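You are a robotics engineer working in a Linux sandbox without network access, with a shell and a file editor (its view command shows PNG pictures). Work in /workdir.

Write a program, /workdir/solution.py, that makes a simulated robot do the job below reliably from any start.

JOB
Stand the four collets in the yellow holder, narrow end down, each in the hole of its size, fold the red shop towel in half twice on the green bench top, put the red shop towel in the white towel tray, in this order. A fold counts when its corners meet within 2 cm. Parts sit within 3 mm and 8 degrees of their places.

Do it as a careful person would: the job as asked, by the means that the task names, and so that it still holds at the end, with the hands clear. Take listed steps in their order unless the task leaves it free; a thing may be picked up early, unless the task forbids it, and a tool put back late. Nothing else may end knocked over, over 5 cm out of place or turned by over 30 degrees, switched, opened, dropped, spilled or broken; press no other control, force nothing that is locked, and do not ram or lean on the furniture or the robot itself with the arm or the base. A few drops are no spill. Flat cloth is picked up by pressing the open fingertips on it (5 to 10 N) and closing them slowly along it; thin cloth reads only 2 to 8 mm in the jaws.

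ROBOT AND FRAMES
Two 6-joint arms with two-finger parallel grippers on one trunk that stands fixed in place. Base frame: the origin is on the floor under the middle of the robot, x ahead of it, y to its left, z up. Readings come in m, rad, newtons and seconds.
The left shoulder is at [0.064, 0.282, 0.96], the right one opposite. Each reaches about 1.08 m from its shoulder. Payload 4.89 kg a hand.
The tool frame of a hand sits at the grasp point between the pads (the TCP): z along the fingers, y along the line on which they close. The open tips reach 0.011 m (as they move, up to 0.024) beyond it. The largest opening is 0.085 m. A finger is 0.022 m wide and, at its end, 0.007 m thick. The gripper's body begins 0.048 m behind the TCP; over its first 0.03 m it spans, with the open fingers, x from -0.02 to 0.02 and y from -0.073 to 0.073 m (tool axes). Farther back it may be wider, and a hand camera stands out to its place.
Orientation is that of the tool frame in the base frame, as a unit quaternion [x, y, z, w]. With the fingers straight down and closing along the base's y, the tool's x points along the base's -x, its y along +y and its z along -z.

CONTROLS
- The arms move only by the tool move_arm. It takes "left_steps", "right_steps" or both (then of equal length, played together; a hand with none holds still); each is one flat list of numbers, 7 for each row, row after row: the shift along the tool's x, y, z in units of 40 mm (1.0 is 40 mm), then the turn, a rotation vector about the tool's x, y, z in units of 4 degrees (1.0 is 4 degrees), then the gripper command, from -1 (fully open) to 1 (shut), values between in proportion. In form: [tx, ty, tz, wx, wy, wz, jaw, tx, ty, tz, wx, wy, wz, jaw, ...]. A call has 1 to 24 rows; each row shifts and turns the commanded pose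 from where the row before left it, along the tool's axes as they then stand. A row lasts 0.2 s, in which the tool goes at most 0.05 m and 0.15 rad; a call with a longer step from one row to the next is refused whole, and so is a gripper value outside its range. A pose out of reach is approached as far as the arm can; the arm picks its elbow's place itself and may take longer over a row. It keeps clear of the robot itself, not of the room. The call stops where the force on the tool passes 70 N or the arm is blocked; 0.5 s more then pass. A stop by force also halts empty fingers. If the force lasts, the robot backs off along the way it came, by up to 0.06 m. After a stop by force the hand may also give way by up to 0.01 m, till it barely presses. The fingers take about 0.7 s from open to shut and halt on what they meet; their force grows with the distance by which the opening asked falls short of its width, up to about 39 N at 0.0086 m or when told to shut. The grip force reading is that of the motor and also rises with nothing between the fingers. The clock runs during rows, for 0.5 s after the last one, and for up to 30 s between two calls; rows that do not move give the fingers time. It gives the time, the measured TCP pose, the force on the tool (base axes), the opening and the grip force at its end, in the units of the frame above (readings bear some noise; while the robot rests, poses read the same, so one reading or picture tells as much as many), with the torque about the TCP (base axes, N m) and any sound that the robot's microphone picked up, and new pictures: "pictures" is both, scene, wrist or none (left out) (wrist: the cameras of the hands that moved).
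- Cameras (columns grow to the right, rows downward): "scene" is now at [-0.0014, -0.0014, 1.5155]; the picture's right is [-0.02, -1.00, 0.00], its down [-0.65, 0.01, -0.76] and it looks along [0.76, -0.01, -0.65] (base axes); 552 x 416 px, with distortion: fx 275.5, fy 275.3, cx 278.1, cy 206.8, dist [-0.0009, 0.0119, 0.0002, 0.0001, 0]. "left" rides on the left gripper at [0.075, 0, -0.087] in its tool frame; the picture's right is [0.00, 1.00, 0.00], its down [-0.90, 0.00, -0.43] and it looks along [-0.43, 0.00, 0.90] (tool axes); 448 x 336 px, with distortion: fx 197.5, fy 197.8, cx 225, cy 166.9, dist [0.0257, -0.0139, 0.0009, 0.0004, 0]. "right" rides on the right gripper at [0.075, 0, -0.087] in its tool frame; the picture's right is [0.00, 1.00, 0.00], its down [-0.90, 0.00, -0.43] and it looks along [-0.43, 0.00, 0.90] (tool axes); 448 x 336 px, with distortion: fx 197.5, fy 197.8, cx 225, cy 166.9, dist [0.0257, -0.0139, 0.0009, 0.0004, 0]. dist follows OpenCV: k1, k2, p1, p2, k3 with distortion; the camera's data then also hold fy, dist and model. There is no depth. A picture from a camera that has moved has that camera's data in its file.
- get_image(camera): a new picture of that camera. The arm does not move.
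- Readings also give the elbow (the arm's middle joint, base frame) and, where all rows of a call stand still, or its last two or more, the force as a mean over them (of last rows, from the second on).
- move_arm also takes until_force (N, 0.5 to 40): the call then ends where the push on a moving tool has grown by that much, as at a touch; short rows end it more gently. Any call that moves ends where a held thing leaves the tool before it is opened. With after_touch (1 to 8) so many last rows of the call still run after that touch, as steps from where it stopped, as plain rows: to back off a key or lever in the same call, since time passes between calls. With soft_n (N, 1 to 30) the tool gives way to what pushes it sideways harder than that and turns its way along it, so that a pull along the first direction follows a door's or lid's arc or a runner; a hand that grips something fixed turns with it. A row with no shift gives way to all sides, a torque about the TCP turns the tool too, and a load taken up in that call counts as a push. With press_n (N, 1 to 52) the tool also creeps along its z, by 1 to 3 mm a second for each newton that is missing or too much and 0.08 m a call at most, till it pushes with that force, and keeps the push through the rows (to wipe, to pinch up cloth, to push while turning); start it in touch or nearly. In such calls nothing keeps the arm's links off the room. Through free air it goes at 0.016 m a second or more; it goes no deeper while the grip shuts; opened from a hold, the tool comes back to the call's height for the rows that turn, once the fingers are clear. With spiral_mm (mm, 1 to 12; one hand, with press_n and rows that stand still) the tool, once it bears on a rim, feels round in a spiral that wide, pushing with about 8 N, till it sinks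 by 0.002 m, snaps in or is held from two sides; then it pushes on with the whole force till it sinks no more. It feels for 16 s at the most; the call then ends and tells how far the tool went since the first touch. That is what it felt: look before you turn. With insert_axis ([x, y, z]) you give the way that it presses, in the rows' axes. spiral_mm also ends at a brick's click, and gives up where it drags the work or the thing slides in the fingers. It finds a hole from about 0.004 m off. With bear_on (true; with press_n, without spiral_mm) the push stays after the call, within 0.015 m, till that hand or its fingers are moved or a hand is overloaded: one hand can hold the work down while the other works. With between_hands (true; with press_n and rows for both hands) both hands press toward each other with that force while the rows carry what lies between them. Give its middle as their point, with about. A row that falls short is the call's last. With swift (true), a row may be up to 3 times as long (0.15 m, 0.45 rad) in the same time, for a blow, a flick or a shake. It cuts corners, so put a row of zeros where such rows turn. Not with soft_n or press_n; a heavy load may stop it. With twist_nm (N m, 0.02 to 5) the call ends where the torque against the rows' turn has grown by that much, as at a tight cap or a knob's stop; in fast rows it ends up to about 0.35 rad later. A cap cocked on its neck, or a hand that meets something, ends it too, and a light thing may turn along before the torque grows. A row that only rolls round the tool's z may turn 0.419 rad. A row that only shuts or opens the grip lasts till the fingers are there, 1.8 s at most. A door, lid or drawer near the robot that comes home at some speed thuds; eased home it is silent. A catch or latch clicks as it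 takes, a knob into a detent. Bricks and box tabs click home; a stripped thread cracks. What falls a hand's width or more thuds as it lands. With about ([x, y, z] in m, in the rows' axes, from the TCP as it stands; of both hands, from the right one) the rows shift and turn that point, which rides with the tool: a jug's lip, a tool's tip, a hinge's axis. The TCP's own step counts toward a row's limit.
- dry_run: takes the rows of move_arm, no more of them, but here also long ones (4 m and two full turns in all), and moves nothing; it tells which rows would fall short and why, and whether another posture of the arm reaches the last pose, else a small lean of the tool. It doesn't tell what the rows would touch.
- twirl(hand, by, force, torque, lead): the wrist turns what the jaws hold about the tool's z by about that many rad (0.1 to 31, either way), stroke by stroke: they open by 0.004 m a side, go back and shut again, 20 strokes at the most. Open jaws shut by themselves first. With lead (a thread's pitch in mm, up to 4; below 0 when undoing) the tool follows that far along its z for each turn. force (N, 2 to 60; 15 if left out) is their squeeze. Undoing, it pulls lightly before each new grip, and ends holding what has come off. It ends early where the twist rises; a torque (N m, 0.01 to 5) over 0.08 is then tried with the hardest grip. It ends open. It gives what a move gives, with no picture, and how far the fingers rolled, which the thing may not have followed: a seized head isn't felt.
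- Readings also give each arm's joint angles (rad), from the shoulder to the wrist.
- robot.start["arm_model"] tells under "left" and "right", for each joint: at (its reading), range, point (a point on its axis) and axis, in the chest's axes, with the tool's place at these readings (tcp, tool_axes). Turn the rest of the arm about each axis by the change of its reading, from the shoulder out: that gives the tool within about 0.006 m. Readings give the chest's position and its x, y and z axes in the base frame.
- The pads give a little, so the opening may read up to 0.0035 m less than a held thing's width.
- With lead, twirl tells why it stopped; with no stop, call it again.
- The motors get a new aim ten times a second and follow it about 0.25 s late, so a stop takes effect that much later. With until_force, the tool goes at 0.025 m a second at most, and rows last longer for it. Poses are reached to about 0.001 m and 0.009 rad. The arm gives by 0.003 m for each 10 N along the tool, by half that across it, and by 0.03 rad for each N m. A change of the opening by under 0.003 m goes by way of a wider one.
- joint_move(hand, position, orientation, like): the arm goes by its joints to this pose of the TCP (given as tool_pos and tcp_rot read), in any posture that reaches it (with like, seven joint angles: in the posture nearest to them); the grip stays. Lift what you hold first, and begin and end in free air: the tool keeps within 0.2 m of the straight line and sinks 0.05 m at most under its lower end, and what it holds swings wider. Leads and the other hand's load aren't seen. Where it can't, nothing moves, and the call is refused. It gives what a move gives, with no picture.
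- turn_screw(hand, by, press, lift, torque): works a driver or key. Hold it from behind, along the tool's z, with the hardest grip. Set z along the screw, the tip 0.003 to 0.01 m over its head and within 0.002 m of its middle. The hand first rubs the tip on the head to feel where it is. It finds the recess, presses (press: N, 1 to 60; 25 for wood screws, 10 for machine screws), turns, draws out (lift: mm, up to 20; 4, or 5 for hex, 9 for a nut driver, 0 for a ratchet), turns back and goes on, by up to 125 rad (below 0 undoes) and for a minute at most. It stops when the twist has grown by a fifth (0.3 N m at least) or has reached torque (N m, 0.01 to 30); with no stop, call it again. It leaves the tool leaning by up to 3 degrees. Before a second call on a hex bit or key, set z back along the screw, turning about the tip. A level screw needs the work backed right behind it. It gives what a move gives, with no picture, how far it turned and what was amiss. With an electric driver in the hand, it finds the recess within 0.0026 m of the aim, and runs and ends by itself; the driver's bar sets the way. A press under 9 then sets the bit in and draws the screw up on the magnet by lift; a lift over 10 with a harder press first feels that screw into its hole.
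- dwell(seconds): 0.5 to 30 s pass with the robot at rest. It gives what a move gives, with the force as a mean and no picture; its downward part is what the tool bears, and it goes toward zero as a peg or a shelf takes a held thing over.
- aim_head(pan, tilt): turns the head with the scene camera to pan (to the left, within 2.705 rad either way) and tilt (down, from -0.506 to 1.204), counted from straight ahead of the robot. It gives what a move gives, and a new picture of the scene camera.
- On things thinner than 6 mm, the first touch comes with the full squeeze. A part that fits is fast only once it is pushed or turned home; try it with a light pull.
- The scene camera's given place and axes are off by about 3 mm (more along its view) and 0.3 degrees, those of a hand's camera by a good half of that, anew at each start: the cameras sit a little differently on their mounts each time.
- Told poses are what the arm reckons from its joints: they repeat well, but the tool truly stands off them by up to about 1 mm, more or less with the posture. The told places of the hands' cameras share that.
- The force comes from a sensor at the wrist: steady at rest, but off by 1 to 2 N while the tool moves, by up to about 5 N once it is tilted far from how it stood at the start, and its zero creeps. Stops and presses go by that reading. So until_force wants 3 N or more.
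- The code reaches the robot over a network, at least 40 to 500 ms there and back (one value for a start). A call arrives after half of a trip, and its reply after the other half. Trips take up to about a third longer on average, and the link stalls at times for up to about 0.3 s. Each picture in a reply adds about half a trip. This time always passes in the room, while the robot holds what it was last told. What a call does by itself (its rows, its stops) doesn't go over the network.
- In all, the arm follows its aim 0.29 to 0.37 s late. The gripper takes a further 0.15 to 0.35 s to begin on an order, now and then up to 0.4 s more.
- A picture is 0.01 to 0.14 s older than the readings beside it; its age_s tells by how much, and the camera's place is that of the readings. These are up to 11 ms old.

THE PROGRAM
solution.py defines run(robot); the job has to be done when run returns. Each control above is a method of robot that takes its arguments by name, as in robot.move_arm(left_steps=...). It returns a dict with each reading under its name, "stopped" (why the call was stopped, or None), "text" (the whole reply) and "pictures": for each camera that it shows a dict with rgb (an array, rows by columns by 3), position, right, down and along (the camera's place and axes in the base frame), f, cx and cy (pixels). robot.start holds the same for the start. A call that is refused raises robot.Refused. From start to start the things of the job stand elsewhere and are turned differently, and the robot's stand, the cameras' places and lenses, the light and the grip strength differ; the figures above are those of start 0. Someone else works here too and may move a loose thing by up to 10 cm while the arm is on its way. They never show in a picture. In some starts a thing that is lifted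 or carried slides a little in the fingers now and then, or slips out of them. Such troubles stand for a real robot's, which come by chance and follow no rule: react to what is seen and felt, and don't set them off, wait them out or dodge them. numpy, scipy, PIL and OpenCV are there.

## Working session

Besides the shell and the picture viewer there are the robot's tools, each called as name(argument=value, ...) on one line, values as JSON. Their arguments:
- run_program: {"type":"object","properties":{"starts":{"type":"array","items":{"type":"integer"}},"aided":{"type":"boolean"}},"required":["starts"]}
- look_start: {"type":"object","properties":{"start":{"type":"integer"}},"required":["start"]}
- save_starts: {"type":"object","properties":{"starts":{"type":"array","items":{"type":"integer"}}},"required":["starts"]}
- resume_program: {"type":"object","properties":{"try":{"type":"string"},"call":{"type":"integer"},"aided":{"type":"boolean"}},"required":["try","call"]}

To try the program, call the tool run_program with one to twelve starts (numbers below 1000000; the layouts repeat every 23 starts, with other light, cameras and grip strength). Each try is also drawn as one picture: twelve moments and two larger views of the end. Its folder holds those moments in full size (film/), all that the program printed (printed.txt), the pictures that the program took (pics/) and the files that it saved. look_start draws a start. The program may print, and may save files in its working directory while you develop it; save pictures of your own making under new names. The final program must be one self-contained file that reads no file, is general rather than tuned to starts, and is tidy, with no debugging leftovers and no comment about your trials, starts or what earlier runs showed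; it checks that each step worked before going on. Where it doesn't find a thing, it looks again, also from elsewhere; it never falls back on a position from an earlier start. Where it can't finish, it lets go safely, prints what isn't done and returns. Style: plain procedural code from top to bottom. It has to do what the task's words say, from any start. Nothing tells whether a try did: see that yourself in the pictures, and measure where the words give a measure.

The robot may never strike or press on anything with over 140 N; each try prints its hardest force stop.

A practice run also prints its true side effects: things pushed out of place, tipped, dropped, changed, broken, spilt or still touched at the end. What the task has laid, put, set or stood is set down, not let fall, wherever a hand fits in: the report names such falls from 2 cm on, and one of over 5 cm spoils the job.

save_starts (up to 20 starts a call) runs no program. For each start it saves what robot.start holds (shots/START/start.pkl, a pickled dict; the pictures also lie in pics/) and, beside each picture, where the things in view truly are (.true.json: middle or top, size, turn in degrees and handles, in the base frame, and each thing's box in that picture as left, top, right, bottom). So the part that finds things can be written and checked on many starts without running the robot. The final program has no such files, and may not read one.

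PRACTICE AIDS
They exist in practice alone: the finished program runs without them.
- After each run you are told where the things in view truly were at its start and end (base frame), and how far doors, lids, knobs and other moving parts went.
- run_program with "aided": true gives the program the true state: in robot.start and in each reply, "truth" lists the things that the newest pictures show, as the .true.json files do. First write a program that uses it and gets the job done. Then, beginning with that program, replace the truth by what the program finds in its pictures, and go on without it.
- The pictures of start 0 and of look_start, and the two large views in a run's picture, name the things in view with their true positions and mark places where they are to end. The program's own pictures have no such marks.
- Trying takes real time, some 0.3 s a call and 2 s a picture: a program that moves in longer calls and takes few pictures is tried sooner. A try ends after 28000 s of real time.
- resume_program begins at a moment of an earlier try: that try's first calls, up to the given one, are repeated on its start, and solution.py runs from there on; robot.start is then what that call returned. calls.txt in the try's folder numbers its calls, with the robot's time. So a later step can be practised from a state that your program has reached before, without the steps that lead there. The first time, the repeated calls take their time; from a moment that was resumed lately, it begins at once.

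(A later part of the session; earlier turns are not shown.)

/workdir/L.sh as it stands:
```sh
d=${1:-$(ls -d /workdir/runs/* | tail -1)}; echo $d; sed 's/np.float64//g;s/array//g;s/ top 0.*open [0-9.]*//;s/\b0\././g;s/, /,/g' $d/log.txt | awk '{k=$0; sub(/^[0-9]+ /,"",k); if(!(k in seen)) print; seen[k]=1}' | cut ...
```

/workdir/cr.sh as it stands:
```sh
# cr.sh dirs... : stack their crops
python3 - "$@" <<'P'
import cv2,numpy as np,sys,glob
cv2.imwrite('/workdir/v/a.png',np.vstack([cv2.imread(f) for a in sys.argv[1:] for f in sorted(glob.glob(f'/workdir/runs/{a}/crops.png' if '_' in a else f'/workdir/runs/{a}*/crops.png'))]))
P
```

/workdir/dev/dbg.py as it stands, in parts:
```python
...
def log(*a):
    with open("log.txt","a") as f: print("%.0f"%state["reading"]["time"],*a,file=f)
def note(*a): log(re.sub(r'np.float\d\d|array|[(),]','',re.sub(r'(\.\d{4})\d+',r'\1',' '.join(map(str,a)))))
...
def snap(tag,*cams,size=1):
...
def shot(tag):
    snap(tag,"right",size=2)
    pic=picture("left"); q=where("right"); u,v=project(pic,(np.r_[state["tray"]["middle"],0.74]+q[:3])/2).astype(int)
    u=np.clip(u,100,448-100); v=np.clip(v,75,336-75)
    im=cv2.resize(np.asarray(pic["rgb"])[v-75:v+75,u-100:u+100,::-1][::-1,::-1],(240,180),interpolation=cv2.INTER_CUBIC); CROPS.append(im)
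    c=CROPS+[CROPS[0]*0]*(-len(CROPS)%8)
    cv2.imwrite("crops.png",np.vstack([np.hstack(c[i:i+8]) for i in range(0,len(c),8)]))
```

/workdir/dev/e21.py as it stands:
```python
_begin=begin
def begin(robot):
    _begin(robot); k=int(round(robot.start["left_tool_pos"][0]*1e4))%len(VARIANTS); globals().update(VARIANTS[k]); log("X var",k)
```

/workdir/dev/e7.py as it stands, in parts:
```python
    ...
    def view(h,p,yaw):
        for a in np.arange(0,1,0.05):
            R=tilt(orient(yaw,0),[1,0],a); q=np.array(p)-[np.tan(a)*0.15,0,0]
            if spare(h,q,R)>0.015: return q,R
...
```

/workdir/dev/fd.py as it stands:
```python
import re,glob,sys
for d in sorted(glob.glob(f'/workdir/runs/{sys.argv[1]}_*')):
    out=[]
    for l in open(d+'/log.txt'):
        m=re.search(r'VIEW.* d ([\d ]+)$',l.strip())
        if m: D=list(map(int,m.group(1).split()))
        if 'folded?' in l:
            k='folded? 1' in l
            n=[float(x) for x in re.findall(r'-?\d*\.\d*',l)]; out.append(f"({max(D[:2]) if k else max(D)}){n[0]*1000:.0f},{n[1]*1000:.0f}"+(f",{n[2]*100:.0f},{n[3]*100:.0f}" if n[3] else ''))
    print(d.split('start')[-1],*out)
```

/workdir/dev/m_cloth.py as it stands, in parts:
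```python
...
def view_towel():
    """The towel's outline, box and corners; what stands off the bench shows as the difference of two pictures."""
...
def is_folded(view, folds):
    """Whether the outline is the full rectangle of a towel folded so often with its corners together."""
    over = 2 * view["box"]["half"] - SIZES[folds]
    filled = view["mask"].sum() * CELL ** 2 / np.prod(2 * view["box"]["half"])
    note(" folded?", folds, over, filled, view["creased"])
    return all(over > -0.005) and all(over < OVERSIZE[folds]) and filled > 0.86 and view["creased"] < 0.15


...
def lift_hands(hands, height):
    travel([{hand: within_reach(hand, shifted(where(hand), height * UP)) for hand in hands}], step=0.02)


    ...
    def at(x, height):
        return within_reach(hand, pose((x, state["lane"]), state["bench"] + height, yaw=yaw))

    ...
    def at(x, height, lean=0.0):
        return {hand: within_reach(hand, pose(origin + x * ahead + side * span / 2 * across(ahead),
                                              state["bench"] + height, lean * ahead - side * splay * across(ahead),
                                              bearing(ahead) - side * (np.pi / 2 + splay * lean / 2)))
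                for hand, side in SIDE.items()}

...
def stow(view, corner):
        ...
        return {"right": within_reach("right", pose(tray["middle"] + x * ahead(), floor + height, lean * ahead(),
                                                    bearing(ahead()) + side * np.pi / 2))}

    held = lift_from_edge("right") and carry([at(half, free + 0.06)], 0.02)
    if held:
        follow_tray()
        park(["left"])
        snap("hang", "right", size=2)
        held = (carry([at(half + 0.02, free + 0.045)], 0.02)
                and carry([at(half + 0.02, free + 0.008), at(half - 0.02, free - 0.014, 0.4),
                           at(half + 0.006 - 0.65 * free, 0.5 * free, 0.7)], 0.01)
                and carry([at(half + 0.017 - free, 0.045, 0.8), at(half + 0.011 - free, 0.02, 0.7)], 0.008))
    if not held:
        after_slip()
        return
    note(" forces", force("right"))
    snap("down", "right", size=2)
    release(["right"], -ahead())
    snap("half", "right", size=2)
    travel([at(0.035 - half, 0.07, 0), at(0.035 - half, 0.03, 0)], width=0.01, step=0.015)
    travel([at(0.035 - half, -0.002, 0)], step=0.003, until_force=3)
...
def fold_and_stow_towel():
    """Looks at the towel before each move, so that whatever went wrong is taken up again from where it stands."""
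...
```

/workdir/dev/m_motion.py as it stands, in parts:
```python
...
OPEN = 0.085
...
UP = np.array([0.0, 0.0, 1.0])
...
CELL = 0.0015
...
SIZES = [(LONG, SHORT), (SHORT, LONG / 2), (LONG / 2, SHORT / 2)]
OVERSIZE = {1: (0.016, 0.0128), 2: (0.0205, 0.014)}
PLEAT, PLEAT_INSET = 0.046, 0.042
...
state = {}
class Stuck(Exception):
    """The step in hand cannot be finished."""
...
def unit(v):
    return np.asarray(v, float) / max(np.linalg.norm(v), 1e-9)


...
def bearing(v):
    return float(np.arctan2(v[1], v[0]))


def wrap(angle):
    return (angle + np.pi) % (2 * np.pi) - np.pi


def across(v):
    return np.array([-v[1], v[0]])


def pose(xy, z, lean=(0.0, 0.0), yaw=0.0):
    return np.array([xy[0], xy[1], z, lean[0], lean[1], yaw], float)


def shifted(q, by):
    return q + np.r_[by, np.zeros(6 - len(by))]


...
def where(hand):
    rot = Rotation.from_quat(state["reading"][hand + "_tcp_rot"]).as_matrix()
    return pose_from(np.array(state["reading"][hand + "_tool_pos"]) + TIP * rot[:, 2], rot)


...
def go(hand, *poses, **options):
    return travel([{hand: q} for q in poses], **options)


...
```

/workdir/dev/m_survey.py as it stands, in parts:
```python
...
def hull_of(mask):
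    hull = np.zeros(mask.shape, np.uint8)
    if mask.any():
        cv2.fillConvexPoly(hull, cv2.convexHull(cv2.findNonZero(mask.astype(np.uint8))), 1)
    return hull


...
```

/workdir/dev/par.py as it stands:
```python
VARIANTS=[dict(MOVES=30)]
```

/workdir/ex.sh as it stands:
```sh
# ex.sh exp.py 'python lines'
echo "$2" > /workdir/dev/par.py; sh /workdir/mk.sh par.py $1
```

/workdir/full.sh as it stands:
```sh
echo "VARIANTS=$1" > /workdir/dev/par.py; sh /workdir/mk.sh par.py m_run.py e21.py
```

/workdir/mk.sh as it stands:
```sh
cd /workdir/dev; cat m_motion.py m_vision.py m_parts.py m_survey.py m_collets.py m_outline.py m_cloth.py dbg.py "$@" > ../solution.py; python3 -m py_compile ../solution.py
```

View /workdir/v/b.png

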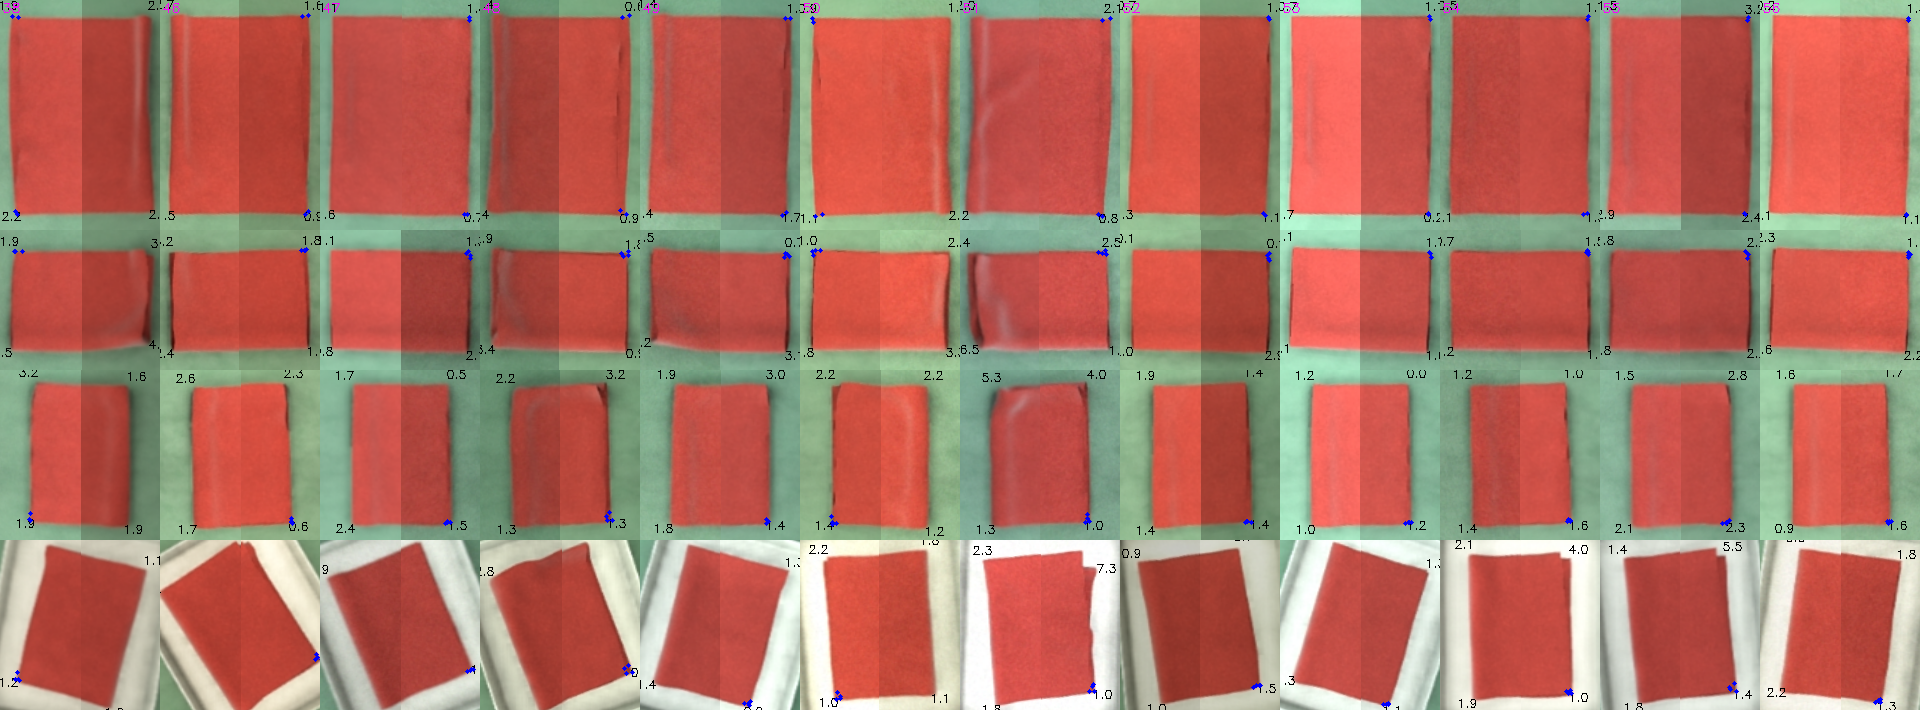

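```bash
cd /workdir && cat > dev/e23.py <<'E'
_carry=carry
_ft=follow_tray
_park=park
def follow_tray():
    _ft(); state["watch"]=WATCH
def park(h):
    if not state.get("watch"): _park(h)
def carry(st,step):
    if not state.get("watch"): return _carry(st,step)
    for s in st:
        a=where("right")
        if np.linalg.norm((a-s["right"])[:3])>0.08: _carry([{"right":(a+s["right"])/2}],step); shot("m")
        r=_carry([s],step); shot("s")
    return r
_rel=release
def release(*a):
    _rel(*a)
    if state.get("watch"): shot("r")
    state["watch"]=0
def run(robot):
    begin(robot,SAVED)
    try:
        fold_and_stow_towel()
    except Stuck as e: note("STUCK",e)
def draw_out(v): raise Stuck("rejected")
E
sh ex.sh e23.py 'SAVED="/workdir/runs/049_start51/state_10.pkl"; WATCH=1; MOVES=2'
```

```text
(no output)
```

resume_program(try="049_start51", call=296, aided=true)

```text
start 51: the program ran to its end; ended at 612 s after 66 calls; force stops 0; side effects: none; picture: runs/050_start51/film.png
truly, at the start (base frame, m): large collet middle [0.929, 0.417, 0.763], turned 61.0 degrees; medium collet middle [0.966, 0.35, 0.76], turned 91.0 degrees; small collet middle [0.701, 0.311, 0.757], turned -153.0 degrees; tiny collet middle [0.849, 0.327, 0.756], turned -30.0 degrees; red shop towel middle [0.947, 0.004, 0.76], its own corners [[0.93, -0.048, 0.741], [1.032, -0.095, 0.777], [0.982, -0.041, 0.769], [0.861, 0.135, 0.741]], 25% lying open; green bench top top [0.97, -0.05, 0.74], turned -90.0 degrees; white towel tray top [0.783, -0.327, 0.744], turned -92.0 degrees; white towel tray middle [0.783, -0.327, 0.755], turned -92.0 degrees
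truly, at the end (base frame, m): large collet middle [0.876, 0.251, 0.769], turned 61.0 degrees; medium collet middle [0.82, 0.251, 0.766], turned 151.0 degrees; small collet middle [0.767, 0.251, 0.763], turned 60.0 degrees; tiny collet middle [0.722, 0.25, 0.762], turned -90.0 degrees; red shop towel middle [0.785, -0.33, 0.749], its own corners [[0.695, -0.399, 0.747], [0.689, -0.397, 0.748], [0.683, -0.394, 0.75], [0.68, -0.405, 0.745]], 27% lying open; green bench top top [0.97, -0.05, 0.74], turned -90.0 degrees; white towel tray top [0.783, -0.327, 0.744], turned -92.0 degrees; white towel tray middle [0.783, -0.327, 0.755], turned -92.0 degrees
```

```bash
cd /workdir && sh L.sh | tail -4; sh cr.sh $(basename $(ls -d runs/* | tail -1))
```

```text
590    T half 695,-399,7 689,-397,8 683,-394,10 680,-405,5 d 16 7 6 12 13 12
597    T free 695,-399,7 689,-397,8 683,-394,10 680,-405,5 d 16 7 6 12 13 12
612 VIEW 02 call 66 area .27 [217. 151.] 695,-399,7 689,-397,8 683,-394,10 680,-405,5 d 16 7 6 12 13 12
612  folded? 2 [.016 .004] .9566 .0252
```

View /workdir/v/a.png

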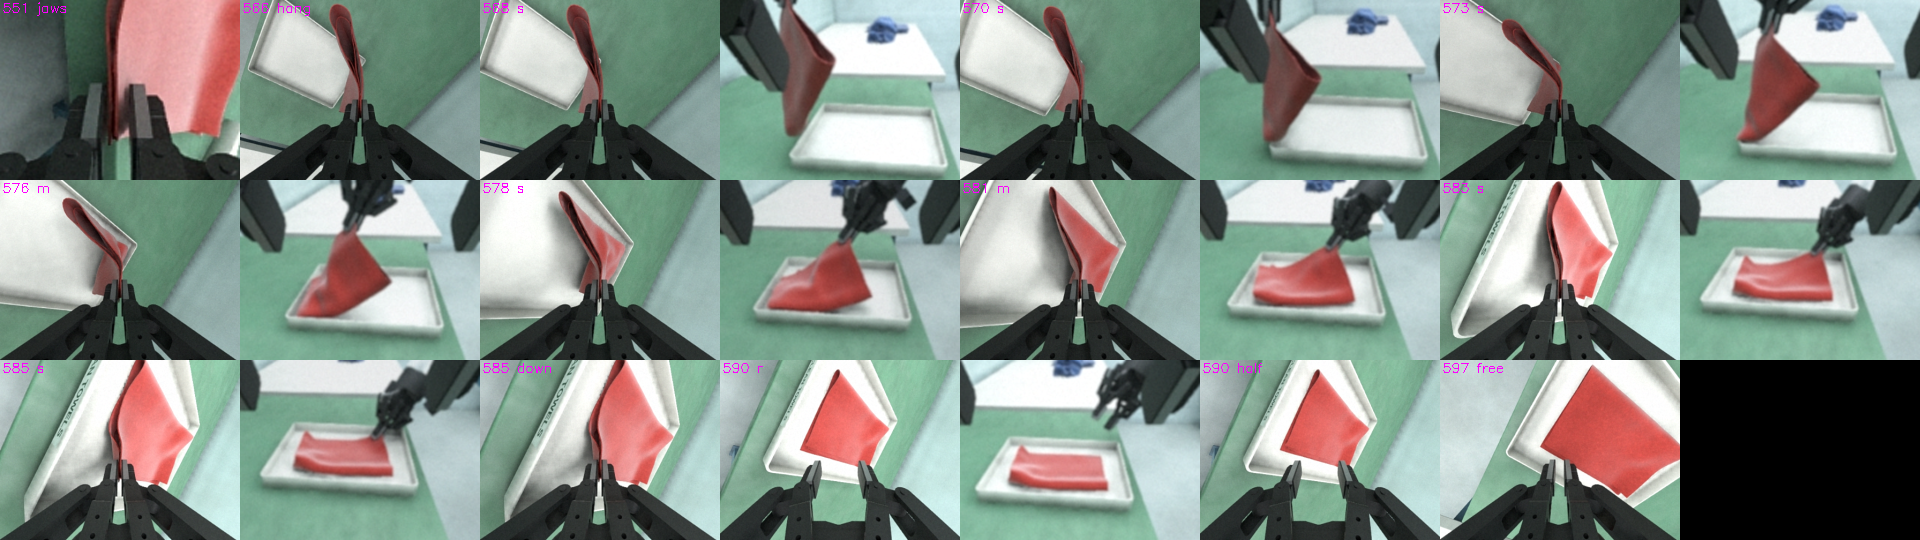

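```bash
cd /workdir && python3 - <<'E'
import cv2,numpy as np,re,glob
rows=[]
for s in (51,55,54,47):
    d=f'/workdir/runs/049_start{s}'; im=cv2.imread(d+'/crops.png'); tiles=[im[r:r+180,c:c+240] for r in range(0,im.shape[0],180) for c in range(0,1920,240)]
    k=0; L=open(d+'/log.txt').read().split('\n'); stow=False
    for i,l in enumerate(L):
        w=l.split()
        if len(w)>2 and w[1]=='T':
            if w[2]=='hang': rows.append(np.hstack(tiles[k:k+4])); stow=True
            if w[2]=='jaws': n=len(L[i+1].split())//2-1
            else: n=1 if stow else 2
            if w[2]=='free': stow=False
            k+=n
rows+=[rows[0]*0]*(len(rows)%2)
cv2.imwrite('/workdir/v/b.png',np.vstack([np.hstack(rows[i:i+2]) for i in range(0,len(rows),2)]))
E
ls runs/049_start51/pics | wc -l; ls runs/049_start51/pics | sed -n 1,4p
```

```text
486
000_left.json
000_left.png
000_right.json
000_right.png
```

View /workdir/v/b.png

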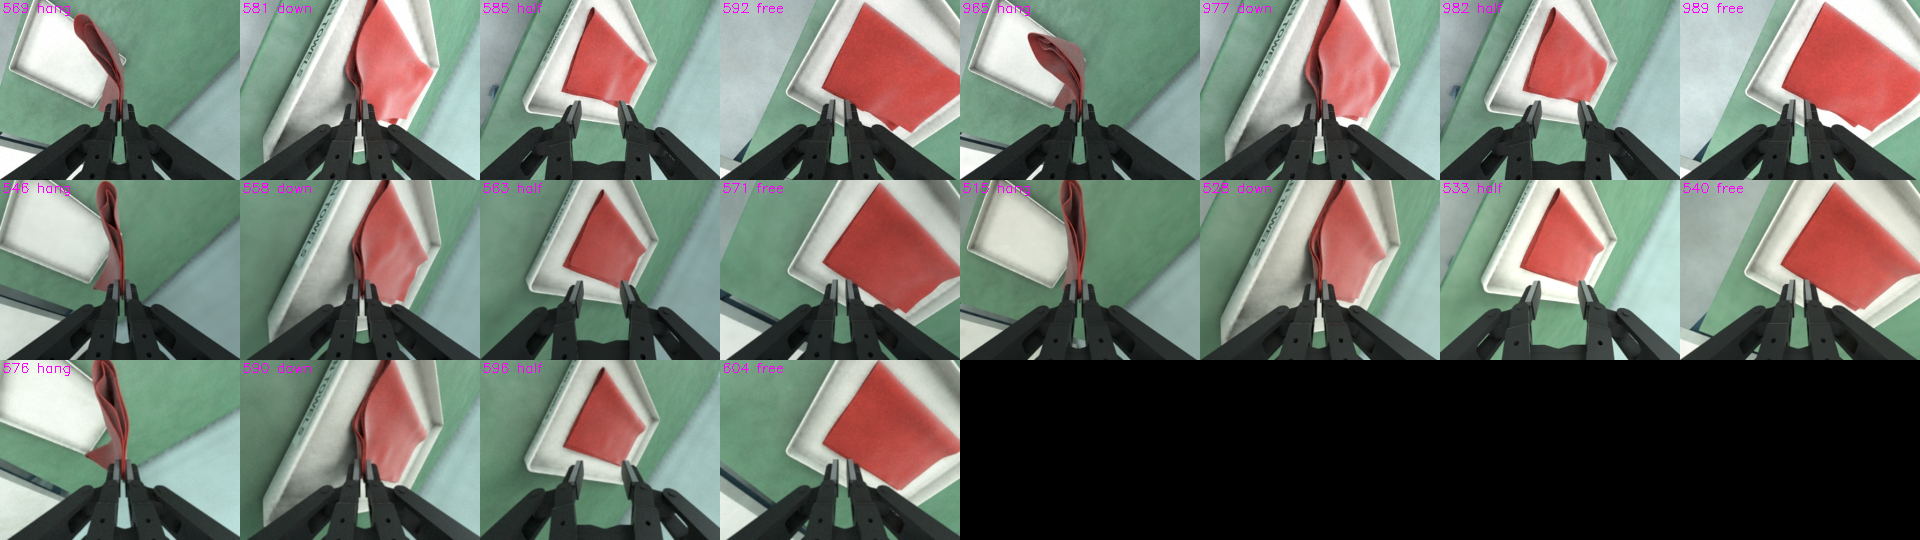

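```bash
cd /workdir && cat > dev/ed.py <<'E'
def edit(p,*pairs):
    s=open('/workdir/dev/'+p).read()
    for a,b in pairs:
        assert s.count(a)==1,(a,s.count(a)); s=s.replace(a,b)
    open('/workdir/dev/'+p,'w').write(s)
E
cd dev; python3 - <<'E'
from ed import edit
edit('m_cloth.py',('''        held = (carry([at(half + 0.02, free + 0.045)], 0.02)
                and carry([at(half + 0.02, free + 0.008), at(half - 0.02, free - 0.014, 0.4),
                           at(half + 0.006 - 0.65 * free, 0.5 * free, 0.7)], 0.01)
                and carry([at(half + 0.017 - free, 0.045, 0.8), at(half + 0.011 - free, 0.02, 0.7)], 0.008))
''','''        held = (carry([at(half + 0.055, free + 0.05)], 0.02)
                and carry([at(half + 0.055, free + 0.018), at(half + 0.015, free - 0.01, 0.4),
                           at(half + 0.025 - 0.65 * free, 0.5 * free, 0.7)], 0.01)
                and carry([at(half + 0.03 - free, 0.045, 0.8), at(half + 0.004 - free, 0.02, 0.7)], 0.008))
'''),
('''    note(" folded?", folds, over, filled, view["creased"])
    return all(over > -0.005) and all(over < OVERSIZE[folds]) and filled > 0.86 and view["creased"] < 0.15
''','''    notch = CELL * cv2.distanceTransform(hull_of(view["mask"]), cv2.DIST_L2, 5)[~view["mask"]].max()
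    note(" folded?", folds, over, filled, view["creased"], notch)
    return (all(over > -0.005) and all(over < OVERSIZE[folds]) and filled > 0.86 and notch < 0.012
            and view["creased"] < 0.15)
'''))
edit('m_motion.py',("2: (0.0205, 0.014)","2: (0.022, 0.014)"))
edit('fd.py',('''f",{n[2]*100:.0f},{n[3]*100:.0f}" if n[3] else \'\')''','''f",{n[2]*100:.0f},{n[3]*100:.0f}" if n[3] else \'\')+(f"n{n[4]*1000:.0f}" if len(n)>4 else "")'''))
E
cd ..; sh ex.sh e23.py 'SAVED="/workdir/runs/049_start51/state_10.pkl"; WATCH=1; MOVES=2'
```

```text
(no output)
```

resume_program(try="049_start51", call=296, aided=true)

```text
start 51: the program ran to its end; ended at 613 s after 66 calls; force stops 0; side effects: none; picture: runs/051_start51/film.png
truly, at the start (base frame, m): large collet middle [0.929, 0.417, 0.763], turned 61.0 degrees; medium collet middle [0.966, 0.35, 0.76], turned 91.0 degrees; small collet middle [0.701, 0.311, 0.757], turned -153.0 degrees; tiny collet middle [0.849, 0.327, 0.756], turned -30.0 degrees; red shop towel middle [0.947, 0.004, 0.76], its own corners [[0.93, -0.048, 0.741], [1.032, -0.095, 0.777], [0.982, -0.041, 0.769], [0.861, 0.135, 0.741]], 25% lying open; green bench top top [0.97, -0.05, 0.74], turned -90.0 degrees; white towel tray top [0.783, -0.327, 0.744], turned -92.0 degrees; white towel tray middle [0.783, -0.327, 0.755], turned -92.0 degrees
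truly, at the end (base frame, m): large collet middle [0.876, 0.251, 0.769], turned 61.0 degrees; medium collet middle [0.82, 0.251, 0.766], turned 151.0 degrees; small collet middle [0.767, 0.251, 0.763], turned 60.0 degrees; tiny collet middle [0.722, 0.25, 0.762], turned -90.0 degrees; red shop towel middle [0.777, -0.332, 0.748], its own corners [[0.687, -0.404, 0.747], [0.682, -0.401, 0.748], [0.675, -0.398, 0.749], [0.677, -0.409, 0.745]], 27% lying open; green bench top top [0.97, -0.05, 0.74], turned -90.0 degrees; white towel tray top [0.783, -0.327, 0.744], turned -92.0 degrees; white towel tray middle [0.783, -0.327, 0.755], turned -92.0 degrees
```

```bash
cd /workdir && sh L.sh | tail -4; sh cr.sh $(basename $(ls -d runs/* | tail -1))
```

```text
590    T half 687,-404,7 682,-401,8 675,-398,9 677,-409,5 d 11 8 6 12 14 10
597    T free 687,-404,7 682,-401,8 675,-398,9 677,-409,5 d 11 8 6 12 14 10
612 VIEW 02 call 66 area .27 [216. 151.] 687,-404,7 682,-401,8 675,-398,9 677,-409,5 d 11 8 6 12 14 10
612  folded? 2 [.015 .004] .9637 .0224 .0032
```

View /workdir/v/a.png

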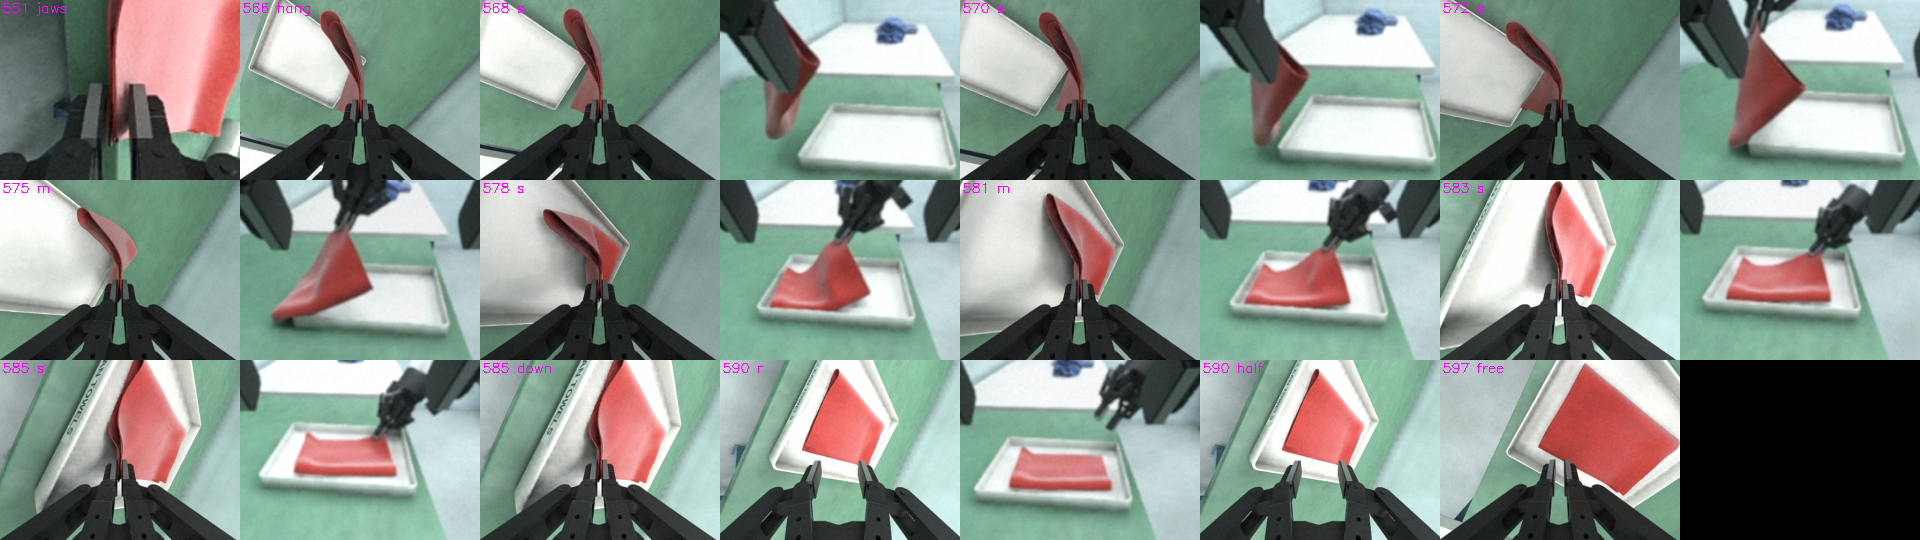

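```bash
cd /workdir && cat > dev/e24.py <<'E'
def run(robot):
    begin(robot,SAVED)
    fold_and_stow_towel()
    tray=state["tray"]; ax=tray["axis"]; c=state["towel"]+0.1*ax-0.073*across(ax)*state["open side"]
    def look():
        for way in (-ax, across(ax)):
            go("right",pose(c,0.9,yaw=wrap(bearing(way)) if way[0]>-0.5 else 2.9),width=OPEN)
            yaw=wrap(bearing(way)+np.pi) if way[0]>-0.5 else 0.0
            q=pose(c-0.06*way,0.80,(0.9 if way[0]>-0.5 else 0.5)*way,yaw)
            go("right",pose(q,0.9,q[3:5],yaw),q,rest=1); snap("low","right",size=2)
            go("right",pose(q,0.9,q[3:5],yaw))
    look()
    q=pose(c-0.025*ax+0.025*across(ax),0.744,yaw=1.57)
    go("right",shifted(q,0.1*UP),shifted(q,0.04*UP),width=0.01); go("right",shifted(q,-0.002*UP),step=0.003,until_force=3); note(where("right")); lift_hands(["right"],0.1)
    look(); is_folded(view_towel(),2)
E
sh ex.sh e24.py 'SAVED="/workdir/runs/049_start51/state_10.pkl"; MOVES=2'
```

```text
(no output)
```

resume_program(try="049_start51", call=296, aided=true)

```text
start 51: the program ran to its end; ended at 680 s after 77 calls; force stops 0; side effects: none; picture: runs/052_start51/film.png
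truly, at the start (base frame, m): large collet middle [0.929, 0.417, 0.763], turned 61.0 degrees; medium collet middle [0.966, 0.35, 0.76], turned 91.0 degrees; small collet middle [0.701, 0.311, 0.757], turned -153.0 degrees; tiny collet middle [0.849, 0.327, 0.756], turned -30.0 degrees; red shop towel middle [0.947, 0.004, 0.76], its own corners [[0.93, -0.048, 0.741], [1.032, -0.095, 0.777], [0.982, -0.041, 0.769], [0.861, 0.135, 0.741]], 25% lying open; green bench top top [0.97, -0.05, 0.74], turned -90.0 degrees; white towel tray top [0.783, -0.327, 0.744], turned -92.0 degrees; white towel tray middle [0.783, -0.327, 0.755], turned -92.0 degrees
truly, at the end (base frame, m): large collet middle [0.876, 0.251, 0.769], turned 61.0 degrees; medium collet middle [0.82, 0.251, 0.766], turned 151.0 degrees; small collet middle [0.767, 0.251, 0.763], turned 60.0 degrees; tiny collet middle [0.722, 0.25, 0.762], turned -90.0 degrees; red shop towel middle [0.778, -0.333, 0.748], its own corners [[0.689, -0.403, 0.747], [0.682, -0.401, 0.748], [0.676, -0.398, 0.75], [0.677, -0.409, 0.745]], 26% lying open; green bench top top [0.97, -0.05, 0.74], turned -90.0 degrees; white towel tray top [0.783, -0.327, 0.744], turned -92.0 degrees; white towel tray middle [0.783, -0.327, 0.755], turned -92.0 degrees
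```

```bash
cd /workdir && sh L.sh | grep -v " T " | tail -7; python3 - <<'E'
import cv2,glob,numpy as np
d=sorted(glob.glob('/workdir/runs/*'))[-1]
f=sorted(glob.glob(d+'/pics/*right.png'))[-6:-2]
cv2.imwrite('/workdir/v/a.png',np.hstack([cv2.imread(x) for x in f]))
E
```

```text
619   !! None [.107] [[ .898 -.263  .899 -.162  .003  1.863]] gap .528
620   !! None [.042] [[ .897 -.263  .899 -.169  .003  1.804]] gap .535
644 [ .856 -.235  .744  .    -.006  1.571]
652   !! None [.108] [[ .898 -.261  .899 -.163  .     1.879]] gap .530
653   !! None [.042] [[ .898 -.261  .898 -.169  .004  1.827]] gap .538
680 VIEW 03 call 77 area .27 [217. 151.] 689,-403,7 682,-401,8 676,-398,10 677,-409,5 d 14 7 7 12 14 10
680  folded? 2 [.016 .005] .9585 .0 .003
```

View /workdir/v/a.png

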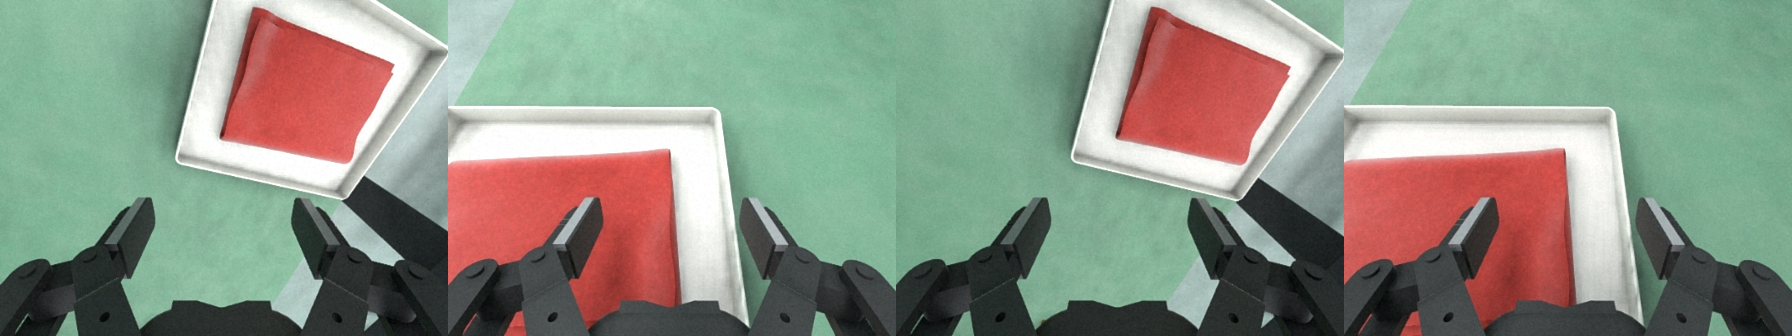

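```bash
cd /workdir && cat > dev/e24.py <<'E'
def run(robot):
    begin(robot,SAVED)
    fold_and_stow_towel()
    tray=state["tray"]; ax=tray["axis"]; c=state["towel"]+0.1*ax-0.073*across(ax)
    def look():
        way=unit(across(ax)-0.3*ax); yaw=bearing(way)
        q=pose(c-0.06*way+0.015*ax,0.80,0.6*way,yaw)
        go("right",pose(q,0.9,q[3:5],yaw),q,rest=1,width=OPEN); snap("low","right",size=2)
        go("right",pose(q,0.9,q[3:5],yaw))
    look()
    q=pose(c-0.025*ax+0.025*across(ax),0.744,yaw=1.57)
    go("right",shifted(q,0.1*UP),shifted(q,0.04*UP),width=0.01); go("right",shifted(q,-0.002*UP),step=0.003,until_force=3); note(where("right")); lift_hands(["right"],0.1)
    look()
E
sh ex.sh e24.py 'SAVED="/workdir/runs/049_start51/state_10.pkl"; MOVES=2'
```

```text
(no output)
```

resume_program(try="049_start51", call=296, aided=true)

```text
start 51: the program ran to its end; ended at 630 s after 55 calls; force stops 0; side effects: none; picture: runs/053_start51/film.png
truly, at the start (base frame, m): large collet middle [0.929, 0.417, 0.763], turned 61.0 degrees; medium collet middle [0.966, 0.35, 0.76], turned 91.0 degrees; small collet middle [0.701, 0.311, 0.757], turned -153.0 degrees; tiny collet middle [0.849, 0.327, 0.756], turned -30.0 degrees; red shop towel middle [0.947, 0.004, 0.76], its own corners [[0.93, -0.048, 0.741], [1.032, -0.095, 0.777], [0.982, -0.041, 0.769], [0.861, 0.135, 0.741]], 25% lying open; green bench top top [0.97, -0.05, 0.74], turned -90.0 degrees; white towel tray top [0.783, -0.327, 0.744], turned -92.0 degrees; white towel tray middle [0.783, -0.327, 0.755], turned -92.0 degrees
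truly, at the end (base frame, m): large collet middle [0.876, 0.251, 0.769], turned 61.0 degrees; medium collet middle [0.82, 0.251, 0.766], turned 151.0 degrees; small collet middle [0.767, 0.251, 0.763], turned 60.0 degrees; tiny collet middle [0.722, 0.25, 0.762], turned -90.0 degrees; red shop towel middle [0.779, -0.331, 0.748], its own corners [[0.688, -0.401, 0.747], [0.681, -0.399, 0.748], [0.676, -0.396, 0.75], [0.677, -0.406, 0.745]], 28% lying open; green bench top top [0.97, -0.05, 0.74], turned -90.0 degrees; white towel tray top [0.783, -0.327, 0.744], turned -92.0 degrees; white towel tray middle [0.783, -0.327, 0.755], turned -92.0 degrees
```

```bash
cd /workdir && sh L.sh | grep -v " T " | tail -4; python3 - <<'E'
import cv2,glob,numpy as np
d=sorted(glob.glob('/workdir/runs/*'))[-1]
f=sorted(glob.glob(d+'/pics/*right.png'))[-2:]
cv2.imwrite('/workdir/v/a.png',np.hstack([cv2.resize(cv2.imread(x)[100:336,60:390],None,fx=2,fy=2,interpolation=cv2.INTER_CUBIC) for x in f]))
E
```

```text
609  folded? 2 [.016 .003] .9694 .0270 .003
617   !! None [.103] [[ .901 -.459  .902 -.146  .557  1.718]] gap .680
625 [ .851 -.38   .749  .    -.     1.571]
629   !! None [.098] [[ .902 -.462  .897 -.141  .562  1.818]] gap .679
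```

View /workdir/v/a.png

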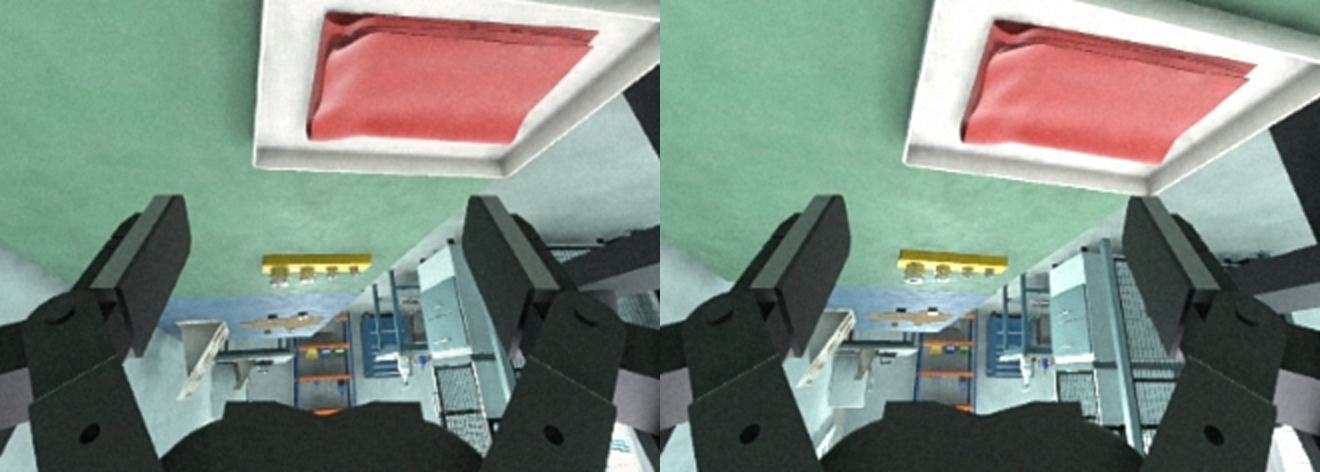

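```bash
cd /workdir && sh full.sh '[dict(MOVES=36)]'
```

```text
(no output)
```

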